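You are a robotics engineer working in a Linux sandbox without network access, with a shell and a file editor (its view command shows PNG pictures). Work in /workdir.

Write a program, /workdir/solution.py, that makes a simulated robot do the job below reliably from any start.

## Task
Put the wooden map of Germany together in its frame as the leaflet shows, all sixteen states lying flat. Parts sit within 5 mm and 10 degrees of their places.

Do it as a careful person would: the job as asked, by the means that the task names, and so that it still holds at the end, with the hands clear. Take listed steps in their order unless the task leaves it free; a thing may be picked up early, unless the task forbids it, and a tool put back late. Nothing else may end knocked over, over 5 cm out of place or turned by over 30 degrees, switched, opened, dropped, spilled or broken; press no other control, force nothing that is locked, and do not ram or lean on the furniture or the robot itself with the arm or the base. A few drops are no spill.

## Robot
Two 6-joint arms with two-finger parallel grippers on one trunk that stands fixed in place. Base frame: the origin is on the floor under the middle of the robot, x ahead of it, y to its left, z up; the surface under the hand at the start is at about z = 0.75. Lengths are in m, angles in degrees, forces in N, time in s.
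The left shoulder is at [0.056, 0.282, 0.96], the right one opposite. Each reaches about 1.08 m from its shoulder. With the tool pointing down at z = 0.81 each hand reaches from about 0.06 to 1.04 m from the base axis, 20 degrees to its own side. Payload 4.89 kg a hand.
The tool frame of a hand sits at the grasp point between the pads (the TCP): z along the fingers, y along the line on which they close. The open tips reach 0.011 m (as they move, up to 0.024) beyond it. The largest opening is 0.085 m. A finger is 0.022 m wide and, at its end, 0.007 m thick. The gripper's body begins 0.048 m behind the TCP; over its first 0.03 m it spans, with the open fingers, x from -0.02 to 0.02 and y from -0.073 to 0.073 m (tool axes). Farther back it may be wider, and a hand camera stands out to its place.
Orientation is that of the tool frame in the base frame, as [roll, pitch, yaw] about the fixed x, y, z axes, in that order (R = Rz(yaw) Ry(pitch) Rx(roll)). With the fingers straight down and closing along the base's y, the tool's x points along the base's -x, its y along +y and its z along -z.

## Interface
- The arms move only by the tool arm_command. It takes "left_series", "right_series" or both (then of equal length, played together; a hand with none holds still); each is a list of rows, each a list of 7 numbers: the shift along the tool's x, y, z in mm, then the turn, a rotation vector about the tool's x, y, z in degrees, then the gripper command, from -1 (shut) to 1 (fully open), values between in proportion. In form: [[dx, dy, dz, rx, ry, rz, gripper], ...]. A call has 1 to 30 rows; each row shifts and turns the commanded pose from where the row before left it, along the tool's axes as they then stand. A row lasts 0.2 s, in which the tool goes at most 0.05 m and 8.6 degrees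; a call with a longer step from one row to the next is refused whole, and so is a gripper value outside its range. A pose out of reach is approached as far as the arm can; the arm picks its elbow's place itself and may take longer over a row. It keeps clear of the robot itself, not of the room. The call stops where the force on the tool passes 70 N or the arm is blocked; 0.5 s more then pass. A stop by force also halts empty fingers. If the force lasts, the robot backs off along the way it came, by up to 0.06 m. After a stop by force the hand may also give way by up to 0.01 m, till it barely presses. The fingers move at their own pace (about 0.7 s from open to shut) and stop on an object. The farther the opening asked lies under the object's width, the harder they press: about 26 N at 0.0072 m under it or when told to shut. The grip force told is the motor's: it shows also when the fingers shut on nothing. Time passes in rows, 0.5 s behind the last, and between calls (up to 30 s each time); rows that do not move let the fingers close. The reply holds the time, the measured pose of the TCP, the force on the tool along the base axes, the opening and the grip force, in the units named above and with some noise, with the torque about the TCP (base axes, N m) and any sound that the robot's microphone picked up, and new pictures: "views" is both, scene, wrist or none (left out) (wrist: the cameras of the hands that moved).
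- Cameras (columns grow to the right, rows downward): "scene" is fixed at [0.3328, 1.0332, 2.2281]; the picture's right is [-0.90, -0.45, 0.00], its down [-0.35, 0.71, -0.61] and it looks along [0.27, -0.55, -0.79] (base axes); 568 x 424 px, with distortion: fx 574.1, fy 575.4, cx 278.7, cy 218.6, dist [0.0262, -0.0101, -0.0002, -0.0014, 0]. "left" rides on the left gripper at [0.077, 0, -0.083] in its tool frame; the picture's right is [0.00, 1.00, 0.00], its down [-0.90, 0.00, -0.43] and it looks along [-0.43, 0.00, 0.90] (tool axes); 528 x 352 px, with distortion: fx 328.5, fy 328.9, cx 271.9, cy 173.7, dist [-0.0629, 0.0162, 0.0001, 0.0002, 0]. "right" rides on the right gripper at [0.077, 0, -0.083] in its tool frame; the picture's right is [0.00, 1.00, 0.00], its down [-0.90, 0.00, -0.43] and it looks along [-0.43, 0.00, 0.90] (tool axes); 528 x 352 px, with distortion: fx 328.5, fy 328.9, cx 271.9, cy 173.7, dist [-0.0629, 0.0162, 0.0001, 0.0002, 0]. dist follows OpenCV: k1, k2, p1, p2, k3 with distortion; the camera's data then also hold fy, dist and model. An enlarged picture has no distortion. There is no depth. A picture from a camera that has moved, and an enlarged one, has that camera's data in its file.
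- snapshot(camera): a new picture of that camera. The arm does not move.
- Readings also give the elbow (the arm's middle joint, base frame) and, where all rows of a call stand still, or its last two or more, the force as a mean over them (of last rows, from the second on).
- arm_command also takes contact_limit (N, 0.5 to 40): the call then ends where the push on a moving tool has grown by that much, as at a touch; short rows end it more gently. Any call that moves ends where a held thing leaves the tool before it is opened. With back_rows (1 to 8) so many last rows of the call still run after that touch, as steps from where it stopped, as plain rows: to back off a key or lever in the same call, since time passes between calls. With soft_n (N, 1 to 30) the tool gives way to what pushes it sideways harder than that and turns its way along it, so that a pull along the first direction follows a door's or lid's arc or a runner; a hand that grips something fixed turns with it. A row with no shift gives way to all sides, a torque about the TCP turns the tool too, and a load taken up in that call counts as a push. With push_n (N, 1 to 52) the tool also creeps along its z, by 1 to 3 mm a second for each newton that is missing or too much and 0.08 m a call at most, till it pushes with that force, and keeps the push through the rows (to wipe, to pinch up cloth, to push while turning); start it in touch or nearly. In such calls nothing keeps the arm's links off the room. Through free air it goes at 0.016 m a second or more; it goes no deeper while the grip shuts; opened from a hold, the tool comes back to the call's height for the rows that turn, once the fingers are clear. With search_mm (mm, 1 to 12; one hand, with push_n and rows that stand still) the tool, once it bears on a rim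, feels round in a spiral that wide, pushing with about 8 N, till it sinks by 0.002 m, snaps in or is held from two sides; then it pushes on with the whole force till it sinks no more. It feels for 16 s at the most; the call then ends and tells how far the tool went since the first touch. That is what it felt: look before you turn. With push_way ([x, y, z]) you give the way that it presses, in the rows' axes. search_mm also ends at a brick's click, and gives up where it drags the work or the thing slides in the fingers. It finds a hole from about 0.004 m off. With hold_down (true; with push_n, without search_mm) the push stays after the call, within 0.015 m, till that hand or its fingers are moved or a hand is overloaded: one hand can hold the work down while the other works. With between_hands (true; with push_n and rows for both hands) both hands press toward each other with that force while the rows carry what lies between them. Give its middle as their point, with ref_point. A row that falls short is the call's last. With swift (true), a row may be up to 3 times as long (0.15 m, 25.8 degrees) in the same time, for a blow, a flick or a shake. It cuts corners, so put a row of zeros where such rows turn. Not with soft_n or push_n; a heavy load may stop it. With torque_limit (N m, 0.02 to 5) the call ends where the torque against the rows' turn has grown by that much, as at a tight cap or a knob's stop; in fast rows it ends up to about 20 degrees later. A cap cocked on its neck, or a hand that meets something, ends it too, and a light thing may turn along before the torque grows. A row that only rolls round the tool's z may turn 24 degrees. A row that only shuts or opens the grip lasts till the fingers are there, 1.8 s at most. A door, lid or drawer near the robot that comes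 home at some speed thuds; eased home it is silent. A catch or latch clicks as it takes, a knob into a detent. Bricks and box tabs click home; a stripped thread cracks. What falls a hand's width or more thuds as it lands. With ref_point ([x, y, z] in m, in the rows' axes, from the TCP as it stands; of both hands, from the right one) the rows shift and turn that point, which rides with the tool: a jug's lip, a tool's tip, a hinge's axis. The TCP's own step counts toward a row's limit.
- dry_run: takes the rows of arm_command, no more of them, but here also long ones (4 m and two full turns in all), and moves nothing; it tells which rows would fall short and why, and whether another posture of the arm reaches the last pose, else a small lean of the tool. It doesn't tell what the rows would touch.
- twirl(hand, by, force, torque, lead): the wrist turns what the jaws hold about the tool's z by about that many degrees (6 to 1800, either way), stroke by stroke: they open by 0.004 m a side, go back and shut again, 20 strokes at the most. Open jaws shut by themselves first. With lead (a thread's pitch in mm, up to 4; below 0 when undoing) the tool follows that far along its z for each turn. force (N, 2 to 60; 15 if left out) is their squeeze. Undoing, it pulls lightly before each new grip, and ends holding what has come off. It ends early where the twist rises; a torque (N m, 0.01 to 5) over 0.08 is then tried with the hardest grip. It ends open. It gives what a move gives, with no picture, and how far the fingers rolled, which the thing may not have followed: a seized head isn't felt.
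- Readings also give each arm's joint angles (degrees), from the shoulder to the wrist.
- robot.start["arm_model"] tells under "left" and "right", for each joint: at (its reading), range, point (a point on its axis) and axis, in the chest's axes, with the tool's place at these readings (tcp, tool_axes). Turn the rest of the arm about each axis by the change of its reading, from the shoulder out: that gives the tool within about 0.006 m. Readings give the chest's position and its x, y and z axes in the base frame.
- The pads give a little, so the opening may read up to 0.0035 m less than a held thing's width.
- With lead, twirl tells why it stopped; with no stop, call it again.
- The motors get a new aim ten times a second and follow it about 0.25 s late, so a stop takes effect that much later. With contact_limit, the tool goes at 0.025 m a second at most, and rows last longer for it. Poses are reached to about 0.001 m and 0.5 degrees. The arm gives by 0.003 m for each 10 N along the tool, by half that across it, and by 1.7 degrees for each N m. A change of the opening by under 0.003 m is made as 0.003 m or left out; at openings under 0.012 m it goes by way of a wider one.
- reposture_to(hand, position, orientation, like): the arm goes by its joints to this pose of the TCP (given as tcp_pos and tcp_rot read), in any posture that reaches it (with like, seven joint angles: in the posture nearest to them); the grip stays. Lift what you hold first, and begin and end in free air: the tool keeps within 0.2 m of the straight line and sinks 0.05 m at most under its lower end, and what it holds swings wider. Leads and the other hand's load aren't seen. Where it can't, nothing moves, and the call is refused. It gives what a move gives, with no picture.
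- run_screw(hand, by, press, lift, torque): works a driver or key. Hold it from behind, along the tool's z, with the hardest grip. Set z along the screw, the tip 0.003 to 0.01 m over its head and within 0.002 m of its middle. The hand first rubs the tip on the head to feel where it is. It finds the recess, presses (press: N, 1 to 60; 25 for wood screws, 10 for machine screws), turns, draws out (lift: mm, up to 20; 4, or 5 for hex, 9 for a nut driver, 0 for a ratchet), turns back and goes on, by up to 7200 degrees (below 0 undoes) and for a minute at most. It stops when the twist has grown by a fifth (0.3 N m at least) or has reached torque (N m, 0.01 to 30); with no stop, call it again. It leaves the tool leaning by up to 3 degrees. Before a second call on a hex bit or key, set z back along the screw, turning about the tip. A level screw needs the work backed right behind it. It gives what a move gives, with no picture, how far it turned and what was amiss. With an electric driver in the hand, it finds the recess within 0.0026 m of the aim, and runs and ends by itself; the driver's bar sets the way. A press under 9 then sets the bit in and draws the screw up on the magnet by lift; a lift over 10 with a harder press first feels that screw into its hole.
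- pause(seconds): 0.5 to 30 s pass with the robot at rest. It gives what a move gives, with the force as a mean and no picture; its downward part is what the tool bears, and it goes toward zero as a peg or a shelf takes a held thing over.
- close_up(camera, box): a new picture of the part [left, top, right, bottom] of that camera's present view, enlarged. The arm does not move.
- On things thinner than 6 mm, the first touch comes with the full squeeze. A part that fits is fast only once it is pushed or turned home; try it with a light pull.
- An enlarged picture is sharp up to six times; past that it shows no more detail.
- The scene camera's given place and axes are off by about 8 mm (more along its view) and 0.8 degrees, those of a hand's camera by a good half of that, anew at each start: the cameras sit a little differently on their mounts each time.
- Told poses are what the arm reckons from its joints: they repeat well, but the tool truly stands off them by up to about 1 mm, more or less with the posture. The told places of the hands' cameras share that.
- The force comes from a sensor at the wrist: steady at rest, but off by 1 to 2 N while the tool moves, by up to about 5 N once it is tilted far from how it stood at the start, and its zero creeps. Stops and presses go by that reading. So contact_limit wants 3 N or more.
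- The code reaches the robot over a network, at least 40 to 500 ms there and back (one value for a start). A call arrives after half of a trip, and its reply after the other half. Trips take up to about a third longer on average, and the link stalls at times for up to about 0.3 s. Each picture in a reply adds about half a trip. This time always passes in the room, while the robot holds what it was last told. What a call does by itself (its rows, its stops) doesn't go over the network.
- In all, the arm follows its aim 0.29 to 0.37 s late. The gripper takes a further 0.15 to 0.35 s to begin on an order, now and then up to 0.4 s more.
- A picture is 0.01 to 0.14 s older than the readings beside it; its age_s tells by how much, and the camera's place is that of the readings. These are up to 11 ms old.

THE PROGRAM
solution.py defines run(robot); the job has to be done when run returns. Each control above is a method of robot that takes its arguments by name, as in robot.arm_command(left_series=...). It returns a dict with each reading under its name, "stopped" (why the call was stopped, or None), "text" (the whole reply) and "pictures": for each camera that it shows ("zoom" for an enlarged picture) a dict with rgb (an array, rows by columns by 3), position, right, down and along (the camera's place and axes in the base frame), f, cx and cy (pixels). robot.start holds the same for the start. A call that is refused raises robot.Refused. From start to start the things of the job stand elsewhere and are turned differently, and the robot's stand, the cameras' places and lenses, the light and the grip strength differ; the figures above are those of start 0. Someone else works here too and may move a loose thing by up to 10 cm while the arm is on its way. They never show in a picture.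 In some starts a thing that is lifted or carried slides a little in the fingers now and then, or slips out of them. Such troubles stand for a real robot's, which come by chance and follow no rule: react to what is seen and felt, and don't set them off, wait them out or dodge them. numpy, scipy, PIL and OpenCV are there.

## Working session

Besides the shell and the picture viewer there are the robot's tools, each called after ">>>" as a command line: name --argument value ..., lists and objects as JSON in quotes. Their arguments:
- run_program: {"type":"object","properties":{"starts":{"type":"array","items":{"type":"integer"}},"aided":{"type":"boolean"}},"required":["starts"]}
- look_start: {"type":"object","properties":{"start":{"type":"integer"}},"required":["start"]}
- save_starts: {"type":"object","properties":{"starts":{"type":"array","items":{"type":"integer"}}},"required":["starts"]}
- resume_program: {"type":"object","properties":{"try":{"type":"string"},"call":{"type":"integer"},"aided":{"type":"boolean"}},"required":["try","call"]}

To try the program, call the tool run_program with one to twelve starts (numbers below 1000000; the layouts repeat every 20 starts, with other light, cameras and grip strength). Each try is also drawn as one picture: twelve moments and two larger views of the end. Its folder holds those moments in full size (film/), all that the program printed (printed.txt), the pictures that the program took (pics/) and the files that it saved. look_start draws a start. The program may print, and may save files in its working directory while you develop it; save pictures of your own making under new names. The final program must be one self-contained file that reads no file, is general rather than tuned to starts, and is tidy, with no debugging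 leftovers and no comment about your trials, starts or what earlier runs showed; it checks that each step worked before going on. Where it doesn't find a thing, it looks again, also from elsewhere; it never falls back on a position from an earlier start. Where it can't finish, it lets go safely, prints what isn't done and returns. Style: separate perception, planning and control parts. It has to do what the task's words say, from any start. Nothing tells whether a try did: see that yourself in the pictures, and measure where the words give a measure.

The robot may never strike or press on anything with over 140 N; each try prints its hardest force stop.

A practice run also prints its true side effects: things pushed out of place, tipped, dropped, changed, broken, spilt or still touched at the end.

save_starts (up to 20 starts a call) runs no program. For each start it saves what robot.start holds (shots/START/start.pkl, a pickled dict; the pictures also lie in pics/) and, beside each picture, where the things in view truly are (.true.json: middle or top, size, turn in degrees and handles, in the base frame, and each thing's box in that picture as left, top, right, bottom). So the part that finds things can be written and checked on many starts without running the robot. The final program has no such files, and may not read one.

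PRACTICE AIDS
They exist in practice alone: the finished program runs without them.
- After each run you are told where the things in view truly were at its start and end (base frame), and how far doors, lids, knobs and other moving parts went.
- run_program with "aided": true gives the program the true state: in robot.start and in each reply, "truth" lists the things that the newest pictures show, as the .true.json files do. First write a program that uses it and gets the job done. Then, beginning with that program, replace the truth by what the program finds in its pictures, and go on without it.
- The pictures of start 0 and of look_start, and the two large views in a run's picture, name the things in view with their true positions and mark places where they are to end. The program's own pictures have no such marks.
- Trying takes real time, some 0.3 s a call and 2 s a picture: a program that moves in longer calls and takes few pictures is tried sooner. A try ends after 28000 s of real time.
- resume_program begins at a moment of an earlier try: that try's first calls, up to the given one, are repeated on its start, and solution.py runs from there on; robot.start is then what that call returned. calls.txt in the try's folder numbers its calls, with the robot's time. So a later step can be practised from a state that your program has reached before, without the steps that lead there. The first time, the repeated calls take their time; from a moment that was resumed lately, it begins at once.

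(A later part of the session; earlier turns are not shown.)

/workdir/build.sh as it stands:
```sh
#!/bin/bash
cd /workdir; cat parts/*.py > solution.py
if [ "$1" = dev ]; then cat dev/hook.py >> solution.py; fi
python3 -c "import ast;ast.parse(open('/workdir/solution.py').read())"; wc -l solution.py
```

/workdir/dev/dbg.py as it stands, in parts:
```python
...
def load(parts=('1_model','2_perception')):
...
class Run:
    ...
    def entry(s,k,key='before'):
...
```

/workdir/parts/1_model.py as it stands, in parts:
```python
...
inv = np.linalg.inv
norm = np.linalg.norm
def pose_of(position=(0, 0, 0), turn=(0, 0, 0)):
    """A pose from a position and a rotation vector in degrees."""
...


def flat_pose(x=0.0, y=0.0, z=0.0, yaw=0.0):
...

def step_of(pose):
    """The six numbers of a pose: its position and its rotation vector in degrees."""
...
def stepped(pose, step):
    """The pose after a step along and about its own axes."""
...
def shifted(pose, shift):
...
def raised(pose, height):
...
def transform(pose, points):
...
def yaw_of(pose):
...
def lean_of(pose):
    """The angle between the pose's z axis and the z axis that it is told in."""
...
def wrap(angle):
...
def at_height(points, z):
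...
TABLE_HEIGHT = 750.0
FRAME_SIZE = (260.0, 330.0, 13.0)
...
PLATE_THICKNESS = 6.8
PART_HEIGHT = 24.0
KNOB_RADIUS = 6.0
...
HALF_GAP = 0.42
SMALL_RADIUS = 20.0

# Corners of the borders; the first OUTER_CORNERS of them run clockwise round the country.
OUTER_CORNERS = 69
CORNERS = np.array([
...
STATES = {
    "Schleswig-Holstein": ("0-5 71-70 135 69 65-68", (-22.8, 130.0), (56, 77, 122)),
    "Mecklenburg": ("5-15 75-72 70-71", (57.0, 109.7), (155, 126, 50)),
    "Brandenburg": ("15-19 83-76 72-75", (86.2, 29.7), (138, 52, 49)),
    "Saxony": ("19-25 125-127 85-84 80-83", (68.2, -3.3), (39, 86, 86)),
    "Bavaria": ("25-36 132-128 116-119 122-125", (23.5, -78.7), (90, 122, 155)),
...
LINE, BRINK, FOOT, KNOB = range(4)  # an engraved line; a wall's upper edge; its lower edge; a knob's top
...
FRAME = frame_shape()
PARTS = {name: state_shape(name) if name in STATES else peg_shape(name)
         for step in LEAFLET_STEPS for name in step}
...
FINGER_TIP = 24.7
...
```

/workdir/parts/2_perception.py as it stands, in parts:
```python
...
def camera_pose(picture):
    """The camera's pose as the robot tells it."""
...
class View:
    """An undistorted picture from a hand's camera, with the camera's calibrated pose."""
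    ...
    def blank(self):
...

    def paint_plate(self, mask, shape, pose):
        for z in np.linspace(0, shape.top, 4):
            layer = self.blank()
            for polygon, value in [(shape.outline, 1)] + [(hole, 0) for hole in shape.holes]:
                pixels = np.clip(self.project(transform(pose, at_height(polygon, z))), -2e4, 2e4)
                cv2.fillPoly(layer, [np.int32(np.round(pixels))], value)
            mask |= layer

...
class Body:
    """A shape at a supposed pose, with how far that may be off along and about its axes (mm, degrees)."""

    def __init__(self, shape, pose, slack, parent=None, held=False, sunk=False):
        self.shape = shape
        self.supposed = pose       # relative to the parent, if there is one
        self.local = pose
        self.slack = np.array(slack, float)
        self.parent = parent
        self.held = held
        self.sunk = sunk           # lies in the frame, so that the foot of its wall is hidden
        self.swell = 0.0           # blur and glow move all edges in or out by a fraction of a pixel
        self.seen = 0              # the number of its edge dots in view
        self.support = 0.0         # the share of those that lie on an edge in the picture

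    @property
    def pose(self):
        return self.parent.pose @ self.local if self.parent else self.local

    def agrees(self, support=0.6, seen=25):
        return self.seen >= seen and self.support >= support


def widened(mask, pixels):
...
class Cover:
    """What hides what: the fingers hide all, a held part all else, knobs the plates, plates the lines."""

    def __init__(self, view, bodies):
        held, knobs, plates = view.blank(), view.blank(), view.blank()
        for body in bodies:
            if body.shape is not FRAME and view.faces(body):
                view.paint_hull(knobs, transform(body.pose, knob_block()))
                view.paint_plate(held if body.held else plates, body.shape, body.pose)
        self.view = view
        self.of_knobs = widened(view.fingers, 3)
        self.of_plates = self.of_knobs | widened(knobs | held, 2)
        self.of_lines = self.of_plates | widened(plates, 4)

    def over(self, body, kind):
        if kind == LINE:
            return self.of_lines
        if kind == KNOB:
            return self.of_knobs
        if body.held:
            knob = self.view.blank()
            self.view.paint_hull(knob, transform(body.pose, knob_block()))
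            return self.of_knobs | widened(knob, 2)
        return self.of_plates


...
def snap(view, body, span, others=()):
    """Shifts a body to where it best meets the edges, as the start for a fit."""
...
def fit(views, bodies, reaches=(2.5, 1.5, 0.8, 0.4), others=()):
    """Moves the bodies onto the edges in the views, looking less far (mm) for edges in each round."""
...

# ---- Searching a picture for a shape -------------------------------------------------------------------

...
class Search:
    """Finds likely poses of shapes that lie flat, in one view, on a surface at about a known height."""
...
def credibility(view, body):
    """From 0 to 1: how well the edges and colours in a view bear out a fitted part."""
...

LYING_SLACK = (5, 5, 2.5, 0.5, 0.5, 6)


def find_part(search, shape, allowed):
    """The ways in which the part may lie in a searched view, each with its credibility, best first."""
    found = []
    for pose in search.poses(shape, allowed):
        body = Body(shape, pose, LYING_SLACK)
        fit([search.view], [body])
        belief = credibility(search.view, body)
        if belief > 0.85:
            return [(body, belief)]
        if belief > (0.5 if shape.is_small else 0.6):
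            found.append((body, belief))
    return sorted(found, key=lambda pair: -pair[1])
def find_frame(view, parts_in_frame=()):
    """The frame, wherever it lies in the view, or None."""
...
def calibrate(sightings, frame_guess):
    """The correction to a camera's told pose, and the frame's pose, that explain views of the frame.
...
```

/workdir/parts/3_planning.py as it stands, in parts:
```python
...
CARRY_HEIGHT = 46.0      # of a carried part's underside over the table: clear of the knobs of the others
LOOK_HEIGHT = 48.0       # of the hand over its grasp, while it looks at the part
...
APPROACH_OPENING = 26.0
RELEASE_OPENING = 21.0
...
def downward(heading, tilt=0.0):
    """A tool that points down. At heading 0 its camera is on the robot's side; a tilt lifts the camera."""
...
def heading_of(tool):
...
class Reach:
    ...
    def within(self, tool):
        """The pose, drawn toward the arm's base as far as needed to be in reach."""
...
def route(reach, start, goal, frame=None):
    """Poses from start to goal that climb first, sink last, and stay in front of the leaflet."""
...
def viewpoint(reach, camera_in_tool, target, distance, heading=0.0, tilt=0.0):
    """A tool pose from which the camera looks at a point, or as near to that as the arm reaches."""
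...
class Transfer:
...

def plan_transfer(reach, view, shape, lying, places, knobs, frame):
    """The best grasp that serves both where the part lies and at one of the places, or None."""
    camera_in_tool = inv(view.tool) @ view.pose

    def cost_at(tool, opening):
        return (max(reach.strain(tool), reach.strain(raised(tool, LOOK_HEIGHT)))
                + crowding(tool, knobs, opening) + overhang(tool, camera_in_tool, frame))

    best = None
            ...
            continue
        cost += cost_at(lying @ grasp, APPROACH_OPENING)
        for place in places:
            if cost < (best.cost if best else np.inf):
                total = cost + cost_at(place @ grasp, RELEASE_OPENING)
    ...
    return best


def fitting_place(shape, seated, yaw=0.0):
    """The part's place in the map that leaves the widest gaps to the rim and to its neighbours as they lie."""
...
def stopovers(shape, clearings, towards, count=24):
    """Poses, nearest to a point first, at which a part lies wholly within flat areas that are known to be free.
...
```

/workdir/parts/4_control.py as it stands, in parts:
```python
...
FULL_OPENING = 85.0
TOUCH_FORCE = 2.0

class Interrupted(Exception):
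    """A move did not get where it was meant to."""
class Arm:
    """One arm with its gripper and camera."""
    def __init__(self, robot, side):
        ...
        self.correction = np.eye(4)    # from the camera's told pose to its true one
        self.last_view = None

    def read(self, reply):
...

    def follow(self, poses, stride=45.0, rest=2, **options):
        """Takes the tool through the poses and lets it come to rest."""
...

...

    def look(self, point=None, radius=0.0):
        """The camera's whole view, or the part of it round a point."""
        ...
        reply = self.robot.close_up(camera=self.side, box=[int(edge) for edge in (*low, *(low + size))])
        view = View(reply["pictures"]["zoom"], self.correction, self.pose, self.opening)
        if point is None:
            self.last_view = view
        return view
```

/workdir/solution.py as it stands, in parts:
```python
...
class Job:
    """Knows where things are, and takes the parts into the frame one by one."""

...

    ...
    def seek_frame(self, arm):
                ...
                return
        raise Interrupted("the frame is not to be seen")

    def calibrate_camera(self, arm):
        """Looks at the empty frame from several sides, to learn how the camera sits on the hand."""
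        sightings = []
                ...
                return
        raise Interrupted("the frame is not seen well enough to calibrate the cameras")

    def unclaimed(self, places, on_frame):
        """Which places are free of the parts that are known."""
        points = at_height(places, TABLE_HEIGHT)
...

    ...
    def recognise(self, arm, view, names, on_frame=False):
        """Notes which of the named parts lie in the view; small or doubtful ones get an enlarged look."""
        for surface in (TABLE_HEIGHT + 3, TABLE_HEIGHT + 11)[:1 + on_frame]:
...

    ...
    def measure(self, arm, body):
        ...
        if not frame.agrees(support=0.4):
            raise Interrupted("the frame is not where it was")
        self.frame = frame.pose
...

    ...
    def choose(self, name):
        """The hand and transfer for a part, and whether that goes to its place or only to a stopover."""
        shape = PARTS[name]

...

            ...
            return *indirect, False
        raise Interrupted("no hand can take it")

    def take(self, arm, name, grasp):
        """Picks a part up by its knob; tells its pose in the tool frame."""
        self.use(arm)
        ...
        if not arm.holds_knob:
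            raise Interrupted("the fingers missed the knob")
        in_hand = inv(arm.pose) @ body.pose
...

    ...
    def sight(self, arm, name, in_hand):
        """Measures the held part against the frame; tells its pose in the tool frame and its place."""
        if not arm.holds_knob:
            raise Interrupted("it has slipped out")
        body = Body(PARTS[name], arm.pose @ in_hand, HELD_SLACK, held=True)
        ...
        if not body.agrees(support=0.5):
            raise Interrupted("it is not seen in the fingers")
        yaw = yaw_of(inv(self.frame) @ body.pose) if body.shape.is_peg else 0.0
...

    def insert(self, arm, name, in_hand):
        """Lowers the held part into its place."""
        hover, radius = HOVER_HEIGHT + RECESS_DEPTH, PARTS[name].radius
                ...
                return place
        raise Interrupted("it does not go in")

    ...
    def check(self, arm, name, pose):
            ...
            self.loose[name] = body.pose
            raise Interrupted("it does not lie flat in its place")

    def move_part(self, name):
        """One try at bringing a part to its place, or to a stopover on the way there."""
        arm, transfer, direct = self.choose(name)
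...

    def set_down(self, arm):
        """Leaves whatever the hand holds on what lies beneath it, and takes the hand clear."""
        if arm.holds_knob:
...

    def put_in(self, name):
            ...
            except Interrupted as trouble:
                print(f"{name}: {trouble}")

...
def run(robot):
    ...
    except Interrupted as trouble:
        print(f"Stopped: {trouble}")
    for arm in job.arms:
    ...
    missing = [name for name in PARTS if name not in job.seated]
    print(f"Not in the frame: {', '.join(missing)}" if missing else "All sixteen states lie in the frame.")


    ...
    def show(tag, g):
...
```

View /workdir/v/a.png

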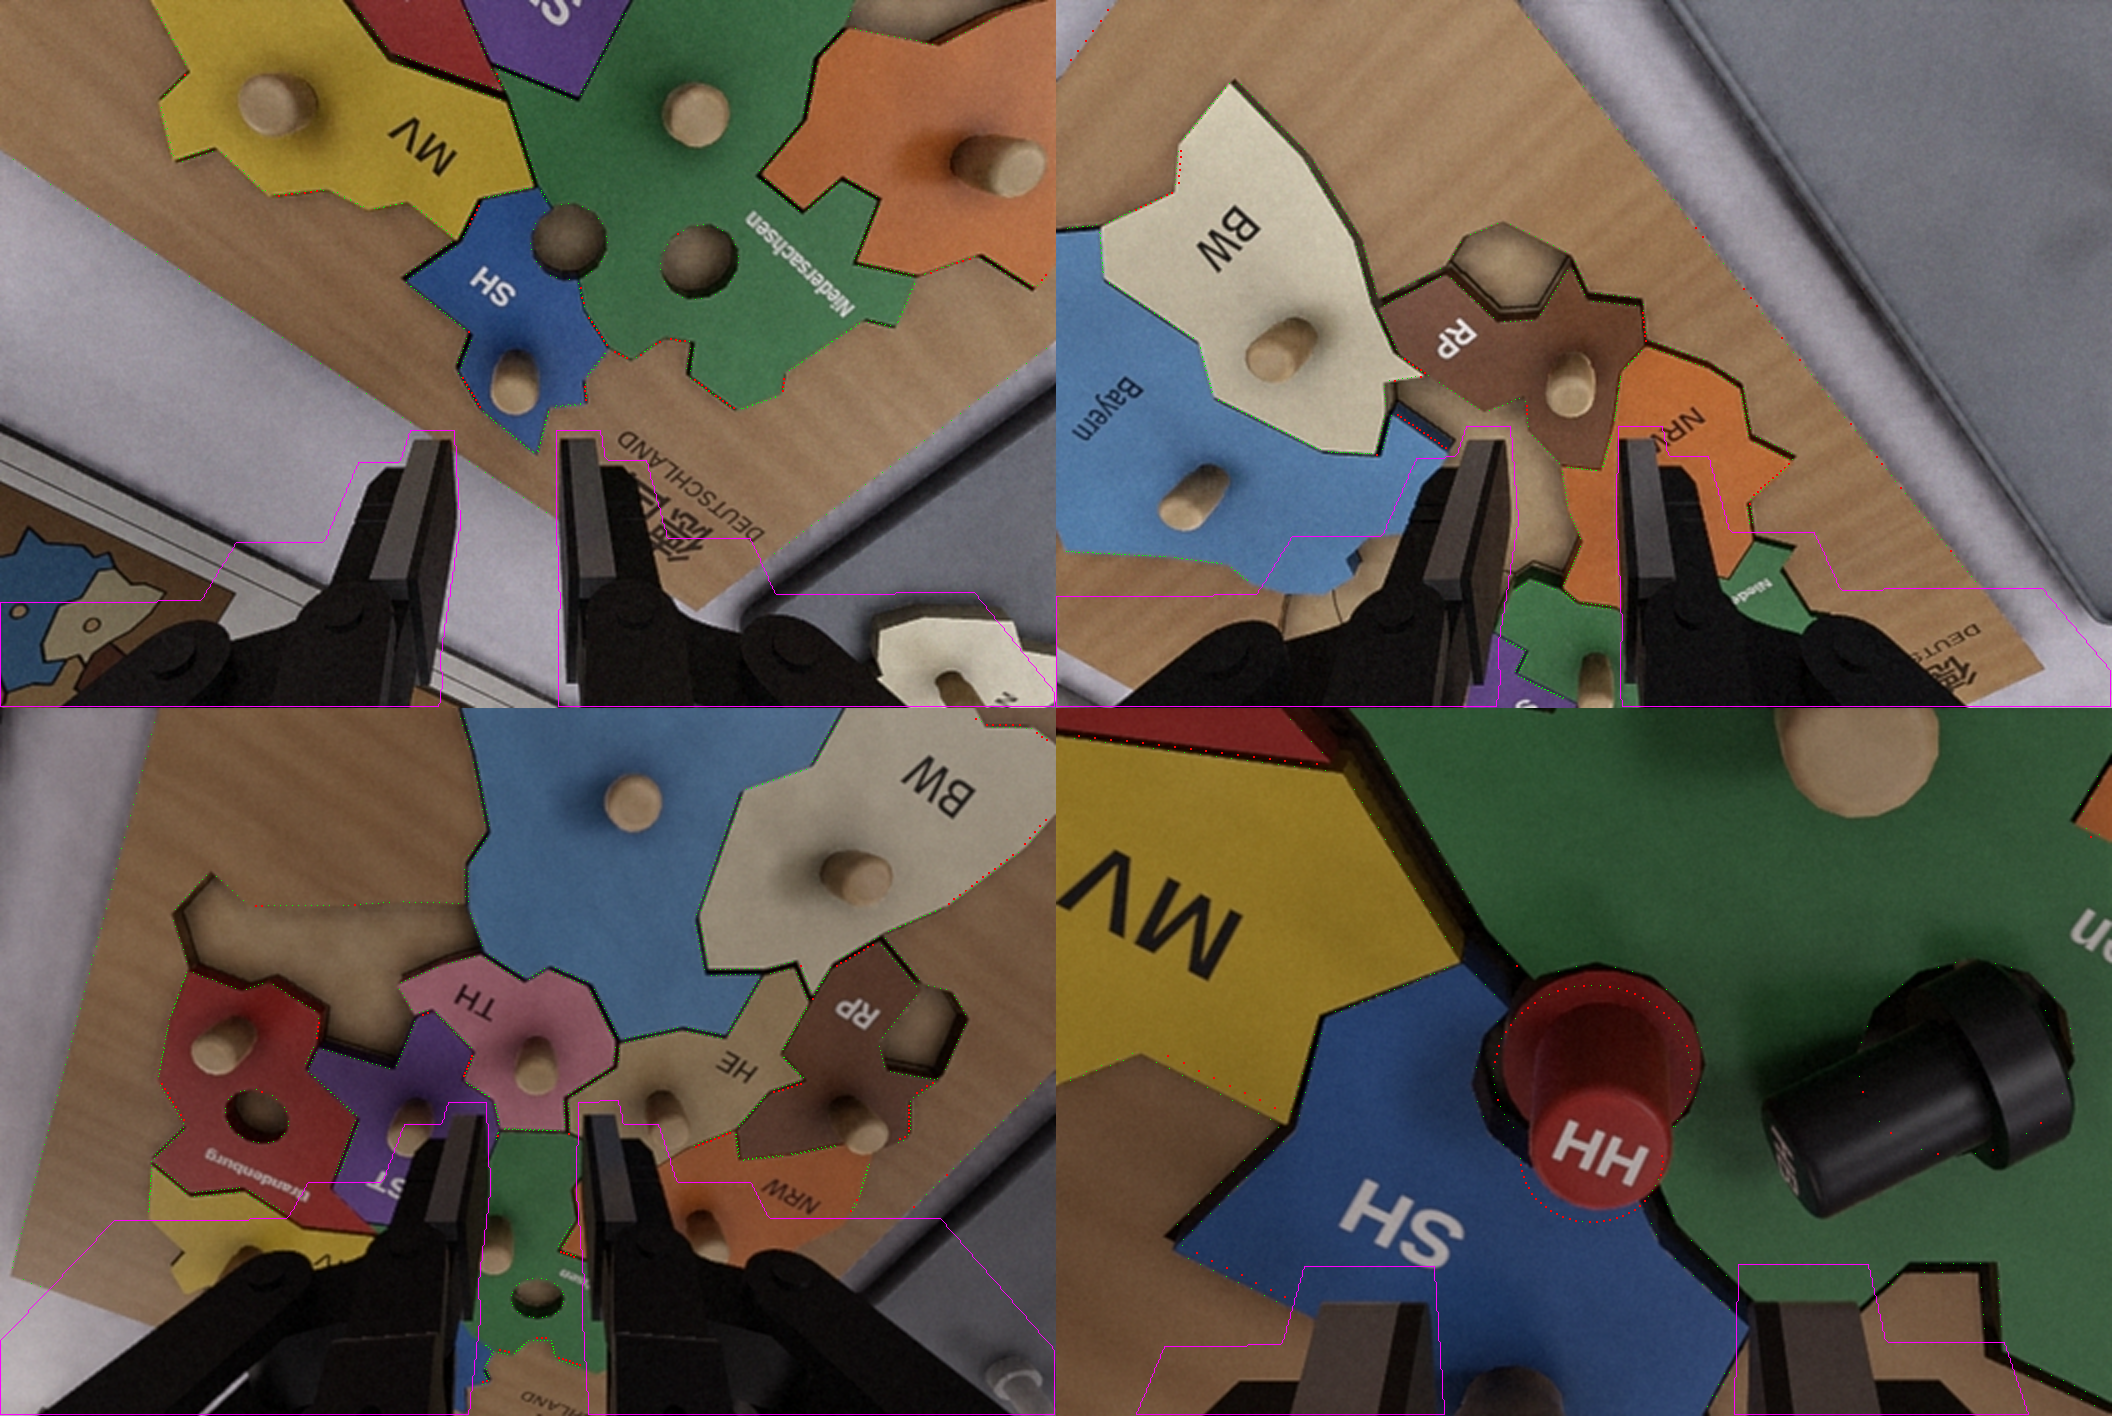

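```bash
cd /workdir && python3 - <<'EOF'
def sub(path, old, new, count=1):
    s=open(path).read(); assert old in s,(path,old); open(path,'w').write(s.replace(old,new,count))
p='parts/2_perception.py'
sub(p,"""    def paint_plate(self, mask, shape, pose):
        for z in np.linspace(0, shape.top, 4):
""","""    def paint_plate(self, mask, shape, pose, layers=4):
        for z in np.linspace(shape.top, 0, layers):
""")
sub(p,'''    """What hides what: the fingers hide all, a held part all else, knobs the plates, plates the lines."""

    def __init__(self, view, bodies):
        held, knobs, plates = view.blank(), view.blank(), view.blank()
''','''    """What hides what: the fingers hide all, a held part all else, knobs the plates, plates the frame."""

    def __init__(self, view, bodies):
        held, knobs, plates, tops = (view.blank() for _ in range(4))
''')
sub(p,"""body.shape, body.pose)
        self.view = view
""","""body.shape, body.pose)
                view.paint_plate(tops, body.shape, body.pose, layers=1)
        self.view = view
""")
sub(p,"""        self.of_lines = self.of_plates | widened(plates, 4)

    def over(self, body, kind):
        if kind == LINE:
            return self.of_lines
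""","""        self.of_rim = self.of_plates | widened(tops, 2)
        self.of_lines = self.of_plates | widened(plates, 4)

    def over(self, body, kind):
        if body.shape is FRAME:
            return self.of_lines if kind == LINE else self.of_rim
""")
sub(p,"""# ---- Searching a picture for a shape""",'''def fit_part(views, body, span=0.0, others=()):
    """Fits one part that may be off by up to span (mm) from where it is supposed to be."""
    if span:
        snap(views[-1], body, span, others)
    fit(views, [body], (0.9, 0.6, 0.4) if body.shape.is_small else (1.5 + span / 2, 1.5, 0.8, 0.4), others)
    return body


def locate_held(views, shape, tool, in_hand):
    """The part in the fingers: where it is supposed to be, or else where it has slid and swung to."""
    slack = (0.7, 0.7, 0.3, 0.7, 0.7, 3) if shape.is_small else (1.5, 1.5, 1, 2, 2, 3)
    best = fit_part(views, Body(shape, tool @ in_hand, slack, held=True))
    if best.agrees(support=0.8):
        return best
    pinch = pose_of(transform(in_hand, (0, 0, 17)))
    merit = best.support
    for slide, swing in product((0, 2.5, 5, 8), (0, -7, 7, -15, 15, -25, 25)):
        moved = tool @ pinch @ pose_of((0, 0, slide), (0, swing, 0)) @ inv(pinch) @ in_hand
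        body = fit_part(views, Body(shape, moved, np.multiply(slack, 2), held=True), span=3)
        shift = norm((body.pose - moved)[:3, 3])
        if body.agrees() and body.support - 0.05 - 0.02 * shift > merit:
            best, merit = body, body.support - 0.05 - 0.02 * shift
    return best


# ---- Searching a picture for a shape''')

s=open('parts/4_control.py').read()
a=s.index("    def follow(self"); b=s.index("    def look(self")
s=s[:a]+'''    def command(self, steps, **options):
        grip = 2 * self.jaws / FULL_OPENING - 1
        rows = [[*map(float, step), grip] for step in steps]
        try:
            reply = self.robot.arm_command(**{f"{self.side}_series": rows}, **options)
        except self.robot.Refused as refusal:
            raise Interrupted(f"a move was refused: {refusal}") from refusal
        self.read(reply)
        if reply["stopped"]:
            self.aim = self.pose
            raise Interrupted(reply["stopped"])

    def follow(self, poses, stride=45.0, rest=2, **options):
        """Takes the tool through the poses and lets it come to rest."""
        steps = []
        for start, goal in zip([self.aim, *poses], poses):
            whole = step_of(inv(start) @ goal)
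            count = int(max(norm(whole[:3]) / stride, norm(whole[3:]) / 8.4)) + 1
            between = [stepped(start, whole * index / count) for index in range(count + 1)]
            steps += [step_of(inv(a) @ b) for a, b in zip(between, between[1:])]
        steps += [np.zeros(6)] * rest
        for first in range(0, len(steps), 30):
            self.command(steps[first:first + 30], **options)
        self.aim = poses[-1] if poses else self.aim
        if norm((self.pose - self.aim)[:3, 3]) > 6:
            self.aim = self.pose
            raise Interrupted("the arm fell short")

    def travel(self, goal, frame=None):
        """A long move. The reckoned aim is then drawn a little toward the reading, so that it cannot drift."""
        self.follow(route(self.reach, self.aim, goal, frame))
        self.aim = stepped(self.aim, 0.25 * step_of(inv(self.aim) @ self.pose))

    def rise(self, height):
        self.follow([self.reach.within(raised(self.aim, height))], stride=12)

    def set_jaws(self, opening):
        if opening != self.jaws:
            self.jaws = opening
            self.follow([], rest=3)

    def align(self, goal, point):
        """Goes to a pose, then leans so that a point under the tool makes up for the arm's coarse steps."""
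        self.follow([goal], stride=8)
        for _ in range(3):
            reached = transform(self.pose, point)
            miss = (transform(goal, point) - reached) * (1, 1, 0)
            if norm(miss) < 0.25:
                break
            lever = reached - self.pose[:3, 3]
            lean = np.degrees(np.cross(lever, miss)) / (lever @ lever)
            self.follow([self.aim @ pose_of(turn=lean @ self.aim[:3, :3])])

    def sink(self, depth, stride):
        """Goes straight down until the tool bears on something, by depth at the most."""
        start = self.aim
        try:
            self.follow([raised(start, -depth)], stride, contact_limit=TOUCH_FORCE)
        except Interrupted:
            if norm((self.pose - start)[:2, 3]) < 3:
                self.aim = raised(start, (self.pose - start)[2, 3])

    def feel_for_hole(self):
        """Rubs the held part round in a small spiral until it drops into the hole beneath it."""
        down = [float(x) for x in -self.pose[2, :3]]
        try:
            self.command([np.zeros(6)] * 2, push_n=8, search_mm=5, push_way=down)
        except Interrupted:
            pass
        self.aim = self.pose

'''+s[b:]
s=s.replace("TOUCH_FORCE = 2.0","TOUCH_FORCE = 4.0")
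s=s.replace("""        self.last_view = None
""","")
s=s.replace("""        view = View(reply["pictures"]["zoom"], self.correction, self.pose, self.opening)
        if point is None:
            self.last_view = view
        return view
""","""        return View(reply["pictures"]["zoom"], self.correction, self.pose, self.opening)
""")
s=s.replace("""    @property
    def holds_knob""",'''    @property
    def gripping_view(self):
        """A view that tells what the camera can see past the fingers while they hold a knob."""
        return View(self.lens, self.correction, camera_pose(self.lens) @ inv(self.mount), 2 * KNOB_RADIUS)

    @property
    def holds_knob''')
open('parts/4_control.py','w').write(s)

q='parts/3_planning.py'
sub(q,"""def plan_transfer(reach, view, shape, lying, places, knobs, frame):
    \"\"\"The best grasp that serves both where the part lies and at one of the places, or None.\"\"\"
""","""def plan_transfer(reach, view, shape, lying, places, knobs, frame, failed_headings):
    \"\"\"The best grasp that serves both where the part lies and at one of the places, or None.\"\"\"
""")
sub(q,"""        cost += cost_at(lying @ grasp, APPROACH_OPENING)
""","""        cost += cost_at(lying @ grasp, APPROACH_OPENING)
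        cost += sum(2 * np.exp(-(wrap(heading_of(lying @ grasp) - failed) / 35) ** 2) for failed in failed_headings)
""")
EOF
cat > parts/5_job.py <<'EOF'


# ======================================================================================================
# The job
# ======================================================================================================

HOVER_HEIGHT = 10.0      # of a part's underside over its place, for the last look
CREDIBLE = 0.7
FRAME_SLACK = (3, 3, 3, 0.6, 0.6, 0.6)
SEATED_SLACK = (0.3, 0.3, 0.05, 0.05, 0.05, 0.3)

# Where the cameras are turned to in search of loose parts, in map coordinates, for the right hand.
SURVEY_SPOTS = ((290, -60), (290, 110), (470, 60), (290, 260), (470, -90), (470, 220), (120, -220))


class FrameLost(Interrupted):
    """The frame is not where it was last seen."""


class Job:
    """Knows where things are, and takes the parts into the frame one by one."""

    def __init__(self, robot):
        self.left, self.right = self.arms = Arm(robot, "left"), Arm(robot, "right")
        self.frame = None
        self.loose = {}      # the poses of the parts that have been found and are not yet in the frame
        self.seated = {}     # the poses, in map coordinates, of the parts that are
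        self.vacated = []    # shapes and poses of the places that parts have been taken from

    # ---- Moving about ----

    def park(self, arm):
        outward = np.sign(arm.reach.base[1])
        spot = shifted(downward(0), arm.reach.base + (420, 60 * outward, 0))
        if norm((arm.aim - spot)[:3, 3]) > 20:
            arm.travel(spot, self.frame)

    def use(self, arm):
        self.park(self.right if arm is self.left else self.left)
        arm.set_jaws(APPROACH_OPENING)

    def nearest_arm(self, point):
        return min(self.arms, key=lambda arm: norm(arm.reach.base - point))

    def turn_to(self, arm, target, distance, heading=0.0, tilt=0.0):
        self.use(arm)
        arm.travel(viewpoint(arm.reach, arm.camera_in_tool, target, distance, heading, tilt), self.frame)

    def look_at(self, arm, target, distance, heading=0.0, tilt=0.0):
        self.turn_to(arm, target, distance, heading, tilt)
        return arm.look()

    # ---- Finding things ----

    def seek_frame(self, arm):
        for x, y in ((690, 0), (690, 150), (690, -150), (540, 0), (820, 0)):
            frame = find_frame(self.look_at(arm, (x, y, TABLE_HEIGHT), 430, tilt=12), self.seated)
            if frame:
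                self.frame = frame.pose
                return
        raise Interrupted("the frame is not to be seen")

    def calibrate_camera(self, arm):
        """Looks at the empty frame from several sides, to learn how the camera sits on the hand."""
        sightings = []
        for heading, tilt, distance in ((0, -15, 300), (70, 10, 290), (0, 20, 230), (-70, 10, 290)) * 2:
            view = self.look_at(arm, transform(self.frame, (0, -20, 0)), distance, heading, tilt)
            frame = find_frame(view)
            if frame and sightings and norm((frame.pose - self.frame)[:2, 3]) > 25:
                sightings = []
            if frame:
                self.frame = frame.pose
                sightings.append((view.told_pose, inv(view.pose) @ frame.pose))
            else:
                self.seek_frame(arm)
            if len(sightings) == 4:
                arm.correction, self.frame = calibrate(sightings, self.frame)
                return
        raise Interrupted("the frame is not seen well enough to calibrate the cameras")

    def unclaimed(self, places, on_frame):
        """Which places are free of the parts that are known."""
        points = at_height(places, TABLE_HEIGHT)
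        free = np.ones(len(places), bool)
        if not on_frame:
            free &= (np.abs(transform(inv(self.frame), points)[:, :2]) > np.array(FRAME_SIZE[:2]) / 2).any(axis=1)
        for knob in self.knobs():
            free &= norm(places - knob[:2], axis=1) > 1.7 * KNOB_RADIUS
        return free

    def knobs(self, but=None):
        poses = {**self.loose, **{name: self.frame @ pose for name, pose in self.seated.items()}}
        return np.array([transform(pose, (0, 0, PART_HEIGHT - 3)) for name, pose in poses.items() if name != but])

    def recognise(self, arm, view, names, on_frame=False):
        """Notes which of the named parts lie in the view; small or doubtful ones get an enlarged look."""
        for surface in (TABLE_HEIGHT + 3, TABLE_HEIGHT + 11)[:1 + on_frame]:
            search = Search(view, surface)
            for name in sorted(set(names) - set(self.loose), key=lambda name: -PARTS[name].radius):
                shape = PARTS[name]
                for body, belief in find_part(search, shape, lambda places: self.unclaimed(places, on_frame)):
                    if belief < 0.85 or shape.is_small:
                        body, belief = self.examine(arm, shape, body.pose)
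                    if belief > CREDIBLE:
                        self.loose[name] = body.pose
                        break

    def examine(self, arm, shape, pose):
        """A lying part as an enlarged picture shows it, and how credible it is there."""
        view = arm.look(transform(pose, (0, 0, 10)), shape.radius + 14)
        body = locate_lying(view, shape, pose)
        return body, credibility(view, body)

    def survey(self, arm, names, spots):
        for x, y in spots:
            if all(name in self.loose for name in names):
                break
            x = -x if arm is self.left else x
            view = self.look_at(arm, transform(self.frame, (x, y, -FRAME_SIZE[2])), 290)
            self.recognise(arm, view, names)

    def seek_near(self, name, point):
        """Looks for a part round a point, from more than one side."""
        self.loose.pop(name, None)
        for offset, heading in (((0, 0), 0), ((60, 50), 30), ((-60, -50), -30), ((60, -50), -30), ((-60, 50), 30)):
            if name not in self.loose:
                target = np.r_[point[:2] + offset, TABLE_HEIGHT]
                arm = self.nearest_arm(target)
                self.recognise(arm, self.look_at(arm, target, 270, heading, 8), [name], on_frame=True)

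    def seek(self, name):
        """Looks for a part on the frame, then all over the table."""
        for y in (-70, 70):
            if name not in self.loose:
                target = transform(self.frame, (0, y, 0))
                arm = self.nearest_arm(target)
                self.recognise(arm, self.look_at(arm, target, 280, tilt=8), [name], on_frame=True)
        for spot, arm in product(SURVEY_SPOTS, self.arms):
            self.survey(arm, [name], [spot])

    def views_of(self, arm, shape, pose):
        """The hand's whole view, and for a small part an enlarged one as well."""
        return [arm.look()] + ([arm.look(transform(pose, (0, 0, 5)), 32)] if shape.is_small else [])

    def register(self, views, part):
        """Brings the poses of the frame and of the parts in it up to date, from views that show one more part."""
        frame = Body(FRAME, self.frame, FRAME_SLACK)
        others = {name: Body(PARTS[name], pose, SEATED_SLACK, parent=frame, sunk=True)
                  for name, pose in self.seated.items()}
        bodies = [frame, *others.values()]
        fit(views, bodies, reaches=(4, 2.5, 1.5, 0.8, 0.5, 0.4), others=[part])
        if sum(body.support * body.seen for body in bodies) < 0.5 * sum(body.seen for body in bodies):
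            raise FrameLost("the frame is not where it was")
        self.frame = frame.pose
        self.seated.update({name: other.local for name, other in others.items() if other.agrees()})
        return bodies

    # ---- Handling a part ----

    def choose(self, name, failed_headings):
        """The hand and transfer for a part, and whether that goes to its place or only to a stopover."""
        shape = PARTS[name]

        def best_to(places):
            options = [(arm, plan_transfer(arm.reach, arm.gripping_view, shape, self.loose[name], places,
                                           self.knobs(but=name), self.frame, failed_headings)) for arm in self.arms]
            return min((option for option in options if option[1]), key=lambda option: option[1].cost, default=None)

        yaws = range(0, 360, 30) if shape.is_peg else [0]
        direct = best_to([self.frame @ shape.home @ flat_pose(yaw=yaw) for yaw in yaws])
        if direct:
            return *direct, True
        clearings = [(PARTS[state], self.frame @ PARTS[state].home) for state in STATES if state not in self.seated]
        indirect = best_to(stopovers(shape, clearings + self.vacated, transform(self.frame, (0, -90, 0))))
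        if indirect:
            return *indirect, False
        raise Interrupted("no hand can take it")

    def take(self, arm, name, grasp):
        """Picks a part up by its knob; tells its pose in the tool frame."""
        self.use(arm)
        arm.travel(raised(self.loose[name] @ grasp, LOOK_HEIGHT), self.frame)
        body, belief = self.examine(arm, PARTS[name], self.loose[name])
        if belief < 0.6:
            raise Interrupted("it is not where it was")
        self.loose[name] = body.pose
        goal = body.pose @ grasp
        arm.follow([raised(goal, 20)], stride=12, rest=0)
        arm.sink(20, stride=3)
        if (arm.pose - goal)[2, 3] > 5:
            raise Interrupted("the fingers met something")
        arm.set_jaws(0)
        if not arm.holds_knob:
            raise Interrupted("the fingers missed the knob")
        in_hand = inv(arm.pose) @ body.pose
        self.vacated.append((body.shape, self.loose.pop(name)))
        return shifted(in_hand, (0, -transform(in_hand, (0, 0, 17))[1], 0))

    def carry(self, arm, in_hand, place):
        height = TABLE_HEIGHT + CARRY_HEIGHT
        arm.rise(height - (arm.pose @ in_hand)[2, 3])
        arm.travel(raised(place, height - place[2, 3]) @ inv(in_hand), self.frame)

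    def sight(self, arm, name, in_hand):
        """Measures the held part against the frame; tells its pose in the tool frame and its place."""
        if not arm.holds_knob:
            raise Interrupted("it has slipped out")
        shape = PARTS[name]
        views = self.views_of(arm, shape, arm.pose @ in_hand)
        body = locate_held(views, shape, arm.pose, in_hand)
        if not body.agrees(support=0.55):
            raise Interrupted("it is not seen in the fingers")
        self.register(views, body)
        yaw = yaw_of(inv(self.frame) @ body.pose) if shape.is_peg else 0.0
        return inv(arm.pose) @ body.pose, self.frame @ fitting_place(shape, self.seated, yaw)

    def insert(self, arm, name, in_hand):
        """Lowers the held part into its place."""
        def left_to_go():
            return (arm.pose @ in_hand - place)[2, 3]

        in_hand, place = self.sight(arm, name, in_hand)
        for _ in range(4):
            heights = max(HOVER_HEIGHT, left_to_go() - 8), HOVER_HEIGHT
            arm.follow([raised(place, height) @ inv(in_hand) for height in heights], stride=8)
            in_hand, place = self.sight(arm, name, in_hand)
            arm.align(raised(place, HOVER_HEIGHT) @ inv(in_hand), in_hand[:3, 3])
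            arm.sink(left_to_go() + 3, stride=1.0)
            if left_to_go() > 2.5 and PARTS[name].is_small and arm.holds_knob:
                arm.feel_for_hole()
            if left_to_go() < 2.5:
                return
        raise Interrupted("it does not go in")

    def let_go(self, arm):
        arm.set_jaws(RELEASE_OPENING)
        arm.rise(LOOK_HEIGHT)

    def check(self, arm, name):
        """Notes a part as seated if the hand's camera shows it lying flat in its place."""
        shape = PARTS[name]
        views = self.views_of(arm, shape, self.frame @ shape.home)
        others = self.register(views, Body(shape, self.frame @ shape.home, np.ones(6)))
        slack = (1.5, 1.5, 1.5, 1.5, 1.5, 3) if shape.is_small else (2, 2, 2, 3, 3, 2)
        body = fit_part(views, Body(shape, self.frame @ shape.home, slack, sunk=True), span=3, others=others)
        off = inv(self.frame @ shape.home) @ body.pose
        yaw = 0.0 if shape.is_peg else yaw_of(off)
        highest = transform(off, at_height(shape.outline, 0))[:, 2].max()
        if body.agrees() and norm(off[:2, 3]) < 3.5 and abs(yaw) < 7 and highest < 3:
            self.seated[name] = shape.home @ flat_pose(*off[:2, 3], 0, yaw)
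            return
        if body.agrees(support=0.7):
            self.loose[name] = body.pose
        raise Interrupted("it does not lie flat in its place")

    def set_down(self, arm):
        """Leaves whatever the hand holds on what lies beneath it, and takes the hand clear."""
        if arm.holds_knob:
            arm.sink(arm.pose[2, 3] - TABLE_HEIGHT - FINGER_TIP, stride=2)
        if arm.jaws == 0 or arm.pose[2, 3] < TABLE_HEIGHT + FINGER_TIP + CARRY_HEIGHT:
            self.let_go(arm)

    def move_part(self, name, failed_headings):
        """One try at bringing a part to its place, or to a stopover on the way there."""
        arm, transfer, direct = self.choose(name, failed_headings)
        heading = heading_of(self.loose[name] @ transfer.grasp)
        try:
            in_hand = self.take(arm, name, transfer.grasp)
        except Interrupted:
            failed_headings.append(heading)
            self.set_down(arm)
            self.seek_near(name, self.loose[name][:3, 3])
            raise
        origin = self.vacated[-1][1]
        try:
            self.carry(arm, in_hand, transfer.place)
            if direct:
                self.insert(arm, name, in_hand)
                self.let_go(arm)
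                self.check(arm, name)
            else:
                self.set_down(arm)
                self.loose[name] = transfer.place
        except Interrupted as trouble:
            failed_headings.append(heading)
            if arm.holds_knob:
                self.carry(arm, in_hand, origin)
            near = arm.pose[:3, 3]
            self.set_down(arm)
            if isinstance(trouble, FrameLost):
                self.seek_frame(arm)
            if name not in self.loose:
                self.seek_near(name, near)
            raise

    def put_in(self, name):
        failed_headings = []
        for _ in range(6):
            if name not in self.seated and name not in self.loose:
                self.seek(name)
            if name not in self.loose:
                return
            try:
                self.move_part(name, failed_headings)
            except Interrupted as trouble:
                print(f"{name}: {trouble}")

    def run(self):
        self.seek_frame(self.left)
        for arm in self.arms:
            self.calibrate_camera(arm)
            self.survey(arm, PARTS, SURVEY_SPOTS[:2])
        for spot, arm in product(SURVEY_SPOTS[2:], (self.right, self.left)):
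            self.survey(arm, PARTS, [spot])
        for name in PARTS:
            self.put_in(name)


def run(robot):
    job = Job(robot)
    try:
        job.run()
    except Interrupted as trouble:
        print(f"Stopped: {trouble}")
    for arm in job.arms:
        job.set_down(arm)
        job.park(arm)
    missing = [name for name in PARTS if name not in job.seated]
    print(f"Not in the frame: {', '.join(missing)}" if missing else "All sixteen states lie in the frame.")
EOF
python3 - <<'EOF'
def sub(path, old, new, count=1):
    s=open(path).read(); assert old in s,(path,old); open(path,'w').write(s.replace(old,new,count))
p='/workdir/parts/2_perception.py'
sub(p,'''LYING_SLACK = (5, 5, 2.5, 0.5, 0.5, 6)

''','''LYING_SLACK = (5, 5, 2.5, 0.5, 0.5, 6)


def locate_lying(view, shape, pose):
    """A part that lies near a pose. A small one shows its distance poorly, so it is put on the nearest surface."""
    body = fit_part([view], Body(shape, pose, LYING_SLACK), span=5)
    surface = min(SURFACES, key=lambda z: abs(z - body.pose[2, 3]))
    if shape.is_small and lean_of(body.pose) < 2:
        ray = body.pose[:3, 3] - view.pose[:3, 3]
        place = body.pose[:3, 3] + ray * (surface - body.pose[2, 3]) / ray[2]
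        body = fit_part([view], Body(shape, flat_pose(*place, yaw_of(body.pose)), (2, 2, 0.3, 0.2, 0.2, 6)))
    return body

''')
sub('/workdir/parts/1_model.py',"SMALL_RADIUS = 20.0\n","""SMALL_RADIUS = 20.0
# What a part may lie on: the table, a tray, the floor of the recess, the frame's top, the parts in it.
SURFACES = TABLE_HEIGHT + np.array([0.0, 4.0, 8.0, 13.0, 8.0 + PLATE_THICKNESS])
""")
EOF
cat > dev/hook.py <<'EOF'


# ---- development logging ----
import pickle as _pk, time as _tm
_LOG = []
_OUT = open("dev.txt", "w")
def _p(*a):
    print(*a, file=_OUT, flush=True)
def _r(x, n=2):
    return np.round(x, n).tolist()
_T = [0.0, ""]
_read = Arm.read
def _read2(self, reply):
    _read(self, reply); _T[0] = reply["time"]; _T[1] = reply["text"] if "text" in reply else ""
Arm.read = _read2
_vinit = View.__init__
_VIEWS = []
_look = Arm.look
def _look2(self, point=None, radius=0.0):
    box = {}
    def init(v, picture, correction, tool, opening):
        _vinit(v, picture, correction, tool, opening)
        v.index = len(_VIEWS)
        pic = {k: x for k, x in picture.items() if k != "rgb"}
        pic["png"] = cv2.imencode(".png", picture["rgb"])[1]
        _VIEWS.append((pic, correction, tool, opening))
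    View.__init__ = init
    try:
        return _look(self, point, radius)
    finally:
        View.__init__ = _vinit
Arm.look = _look2
_JOB = [None]
def _note(ctx, views, bodies, extra=None):
    job = _JOB[0]
    _LOG.append(dict(ctx=ctx, t=_T[0], views=[v.index for v in views], extra=extra, frame=job.frame, seated=dict(job.seated), loose=dict(job.loose),
                     bodies=[dict(name=b.shape.name, supposed=b.supposed, before=b.supposed, local=b.local, pose=b.pose, slack=b.slack, child=b.parent is not None,
                                  held=b.held, sunk=b.sunk, seen=b.seen, support=b.support, swell=b.swell) for b in bodies]))
    return f"  [{len(_LOG)-1}] {ctx} v{views[0].index}"
def _wrapf(name, show):
    inner = globals()[name]
    def outer(*a, **k):
        r = inner(*a, **k); _p(show(a, k, r)); return r
    globals()[name] = outer
def _b(b):
    return f" {b.shape.name[:10]} sup {b.support:.2f}/{b.seen}"
def _off(b):
    return f" off {_r(step_of(inv(_JOB[0].frame @ b.shape.home) @ b.pose), 1)}"
_wrapf("locate_lying", lambda a, k, b: _note("lying", [a[0]], [b], a[2]) + _b(b) + f" cred {credibility(a[0], b):.2f} at {_r(b.pose[:3, 3], 1)} {yaw_of(b.pose):.1f} lean {lean_of(b.pose):.1f} moved {_r((b.pose - a[2])[:3, 3], 1)}")
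def _held(a, k, b):
    new = inv(a[2]) @ b.pose
    return _note("held", a[0], [b], (a[2], a[3])) + _b(b) + f" slid {_r((new - a[3])[:3, 3])} {_r(step_of(new @ inv(a[3]))[3:], 1)}" + _off(b)
_wrapf("locate_held", _held)
_fit_part = fit_part
def fit_part(views, body, span=0.0, others=()):
    r = _fit_part(views, body, span, others)
    if body.sunk:
        _p(_note("check", views, [*others, body]) + _b(body) + _off(body))
    return r
def _wrap(cls, name, show=None):
    if not hasattr(cls, name): return
    inner = getattr(cls, name)
    def outer(self, *a, **k):
        if cls is Job: _JOB[0] = self
        before = self.frame if cls is Job else self.pose
        try:
            result = inner(self, *a, **k)
        except Interrupted as e:
            _p(f"  !! {name}: {str(e)[:150]} t={_T[0]}" + (f" at {_r(self.pose[:3, 3], 0)} op {self.opening:.1f}" if cls is Arm else "")); raise
        if show: _p(show(self, a, result, before))
        return result
    setattr(cls, name, outer)
_wrap(Job, "register", lambda s, a, r, b: "   " + _note("register", a[0], r) + f" frame {r[0].support:.2f}/{r[0].seen} {_r(step_of(inv(b) @ s.frame), 1)} nb " + " ".join(f"{o.support:.1f}" for o in r[1:] if o.seen > 25))
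_wrap(Job, "calibrate_camera", lambda s, a, r, b: f"calib {a[0].side} {_r(step_of(a[0].correction))} frame {_r(step_of(s.frame))}")
_wrap(Job, "recognise", lambda s, a, r, b: f"recognise {a[0].side} v{a[1].index} missing {[n[:8] for n in a[2] if n not in s.loose]} t={_T[0]}")
_wrap(Job, "choose", lambda s, a, r, b: f"== {a[0]} {r[0].side} cost {r[1].cost:.1f} tilt {180 - lean_of(r[1].grasp):.0f} heading {heading_of(s.loose[a[0]] @ r[1].grasp):.0f}->{heading_of(r[1].place @ r[1].grasp):.0f} direct {r[2]} t={_T[0]} cpu={_tm.process_time():.0f}")
for _n in ("take", "carry", "sight", "insert", "check", "seek_frame"): _wrap(Job, _n)
_wrap(Arm, "follow")
_wrap(Arm, "align", lambda s, a, r, b: f"      align miss {_r(transform(s.pose, a[1]) - transform(a[0], a[1]))} rot {_r(step_of(s.pose @ inv(a[0]))[3:], 1)} aim {_r((s.aim - s.pose)[:3, 3], 1)}")
_wrap(Arm, "sink", lambda s, a, r, b: f"      sink {a[0]:.1f} went {_r((s.pose - b)[:3, 3])} left {a[0] + (s.pose - b)[2, 3]:.1f} F {_r(s.force, 1)} op {s.opening:.1f}")
_wrap(Arm, "feel_for_hole", lambda s, a, r, b: f"      search went {_r((s.pose - b)[:3, 3])} F {_r(s.force, 1)} {_T[1][:300]!r}")
_run = run
def run(robot):
    began = _tm.time()
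    try:
        _run(robot)
    finally:
        _pk.dump((_VIEWS, _LOG), open("log.pkl", "wb"))
        print(f"robot time {_T[0]:.0f}, real {_tm.time() - began:.0f}, cpu {_tm.process_time():.0f}, pictures {len(_VIEWS)}")
EOF
./build.sh dev; python3 -m pyflakes solution.py 2>/dev/null | head
cat > t15.py <<'EOF'
import sys; sys.path.insert(0,'dev')
from dbg import *
import time
S=load(None); np.set_printoptions(suppress=True,linewidth=200,precision=2)
R=Run(S,'006'); last=None
for k,e in enumerate(R.L):
    n=e['bodies'][-1]['name']
    if not (k<80 or k in (110,111,112,113,133,134,135,136)) or 44<k<57 or e['ctx']=='check': continue
    vs,bs,e=R.entry(k,'before'); b=bs[-1]
    if e['ctx']=='examine':
        b=S.locate_lying(vs[0],b.shape,b.pose); lying=b.pose; first=True; old=e['bodies'][-1]['pose']
        if b.shape.is_small: print(k,'lying',n[:8],f'cred {S.credibility(vs[0],b):.2f}',b.pose[:3,3])
    else:
        tool=vs[0].tool
        if first:
            ih=S.inv(tool)@b.pose@S.inv(old)@lying; ih=S.shifted(ih,(0,-S.transform(ih,(0,0,17))[1],0)); first=False
        t=time.time(); h=S.locate_held(vs,b.shape,tool,ih); new=S.inv(tool)@h.pose
        print(k,'held',n[:8],f'sup {h.support:.2f}/{h.seen}',(new-ih)[:3,3],S.step_of(new@S.inv(ih))[3:],f'{time.time()-t:.1f}s'); ih=new
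EOF
python3 t15.py
```

```text
1595 solution.py
0 lying Saarland cred 0.70 [686.25 339.68 753.99]
1 lying Hamburg cred 0.44 [529.49 450.39 754.01]
2 lying Bremen cred 0.22 [565.02 439.61 754.01]
3 lying Bremen cred 0.59 [678.5  335.32 753.99]
4 lying Berlin cred 0.97 [690.72 290.72 753.98]
5 lying Hamburg cred 1.00 [ 692.72 -326.57  753.93]
6 lying Bremen cred 1.00 [ 703.65 -378.62  753.94]
8 held North Rh sup 0.85/127 [ 0.26 -0.08 -0.42] [-0.18  0.33 -0.27] 0.0s
9 held North Rh sup 0.93/126 [ 0.26  0.44 -0.07] [-0.05 -0.12 -0.04] 0.0s
12 held Saxony-A sup 0.99/103 [-0.75  0.1   0.32] [ 0.31 -0.08  0.19] 0.0s
13 held Saxony-A sup 0.92/102 [ 0.02 -0.2  -0.14] [ 0.52 -0.22  0.35] 0.0s
16 held Brandenb sup 0.88/100 [0.79 0.06 0.55] [ 0.06 -0.33  0.11] 0.0s
17 held Brandenb sup 0.95/100 [ 0.11 -0.11 -0.24] [-0.01  0.04 -0.08] 0.0s
20 held Lower Sa sup 0.90/244 [ 0.45 -0.48 -0.2 ] [ 0.03 -0.09  0.2 ] 0.0s
21 held Lower Sa sup 0.93/244 [0.19 0.17 0.14] [ 0.01 -0.12 -0.02] 0.0s
24 held Mecklenb sup 0.86/130 [ 0.01  0.02 -0.03] [-0.01  0.05  0.1 ] 0.0s
25 held Mecklenb sup 1.00/130 [-0.14 -0.27 -0.07] [-0.13 -0.09 -0.  ] 0.0s
28 held Schleswi sup 0.89/72 [ 0.29  0.2  -0.04] [0.41 0.31 0.23] 0.0s
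29 held Schleswi sup 0.97/72 [ 0.21  0.1  -0.02] [-0.2   0.16 -0.02] 0.0s
34 held Bavaria sup 0.99/241 [-0.17 -0.84 -0.17] [-0.08 -0.11  0.08] 0.0s
35 held Bavaria sup 0.97/241 [-0.22 -0.1   0.1 ] [ 0.02  0.02 -0.05] 0.0s
38 held Baden-Wu sup 0.97/143 [0.25 0.16 0.38] [-0.2  -0.    0.21] 0.0s
39 held Baden-Wu sup 1.00/144 [0.15 0.08 0.1 ] [-0.02 -0.12  0.08] 0.0s
41 lying Saarland cred 1.00 [686.04 339.71 753.91]
42 lying Saarland cred 0.88 [685.8  339.81 753.96]
43 lying Saarland cred 0.99 [685.89 339.76 753.94]
44 lying Saarland cred 0.94 [685.97 339.68 753.96]
58 held Rhinelan sup 0.83/94 [-0.57 -0.7  -0.29] [-0.26 -0.17 -0.28] 0.0s
59 held Rhinelan sup 0.93/95 [ 0.22  0.1  -0.09] [-0.17  0.22  0.05] 0.0s
62 held Hesse sup 0.85/102 [-0.28 -0.23  0.03] [ 0.05 -0.18  0.28] 0.0s
63 held Hesse sup 0.96/102 [0.05 0.02 0.2 ] [-0.09 -0.02 -0.01] 0.0s
66 held Thuringi sup 0.97/73 [-0.23 -0.11 -0.08] [-0.01  0.09  0.03] 0.0s
67 held Thuringi sup 0.85/73 [ 0.15  0.15 -0.14] [-0.14  0.12 -0.23] 0.0s
70 held Saxony sup 0.90/104 [-0.23  0.31  0.26] [-0.18  0.11  0.02] 0.0s
71 held Saxony sup 0.90/105 [-0.14  0.37 -0.15] [ 0.37 -0.16  0.05] 0.0s
73 lying Berlin cred 1.00 [690.6  290.63 754.04]
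74 held Berlin sup 1.00/79 [ 0.31 -0.22  0.16] [ 0.02 -0.01  0.  ] 0.0s
75 held Berlin sup 0.94/79 [-0.09 -0.03  0.12] [ 0.15 -0.2   0.01] 0.0s
76 held Berlin sup 0.91/76 [-0.48 -0.16  0.03] [ 0.13 -0.03  0.  ] 0.0s
77 held Berlin sup 0.93/81 [ 0.4  -0.38  0.15] [-0.   -0.2   0.01] 0.0s
78 held Berlin sup 0.94/80 [-0.06 -0.07 -0.08] [-0.02  0.33 -0.  ] 0.0s
79 held Berlin sup 0.99/79 [-0.07  0.15 -0.07] [ 0.03  0.32 -0.  ] 0.0s
110 lying Bremen cred 0.99 [ 703.87 -378.34  753.91]
111 held Bremen sup 1.00/81 [-0.15  0.19 -0.03] [-0.05 -0.1   0.  ] 0.0s
112 held Bremen sup 0.98/81 [-0.13 -0.01 -0.08] [ 0.1   0.18 -0.  ] 0.0s
113 held Bremen sup 0.97/80 [-0.11  0.02 -0.02] [-0.02  0.02  0.  ] 0.0s
133 lying Hamburg cred 0.97 [ 693.06 -326.16  753.94]
134 held Hamburg sup 0.97/79 [-0.53  0.09 -0.11] [-0.05  0.34 -0.  ] 0.0s
135 held Hamburg sup 1.00/83 [0.38 0.15 0.04] [ 0.11 -0.1  -0.  ] 0.0s
136 held Hamburg sup 0.99/81 [ 0.03 -0.15 -0.01] [ 0.06  0.05 -0.  ] 0.0s
```

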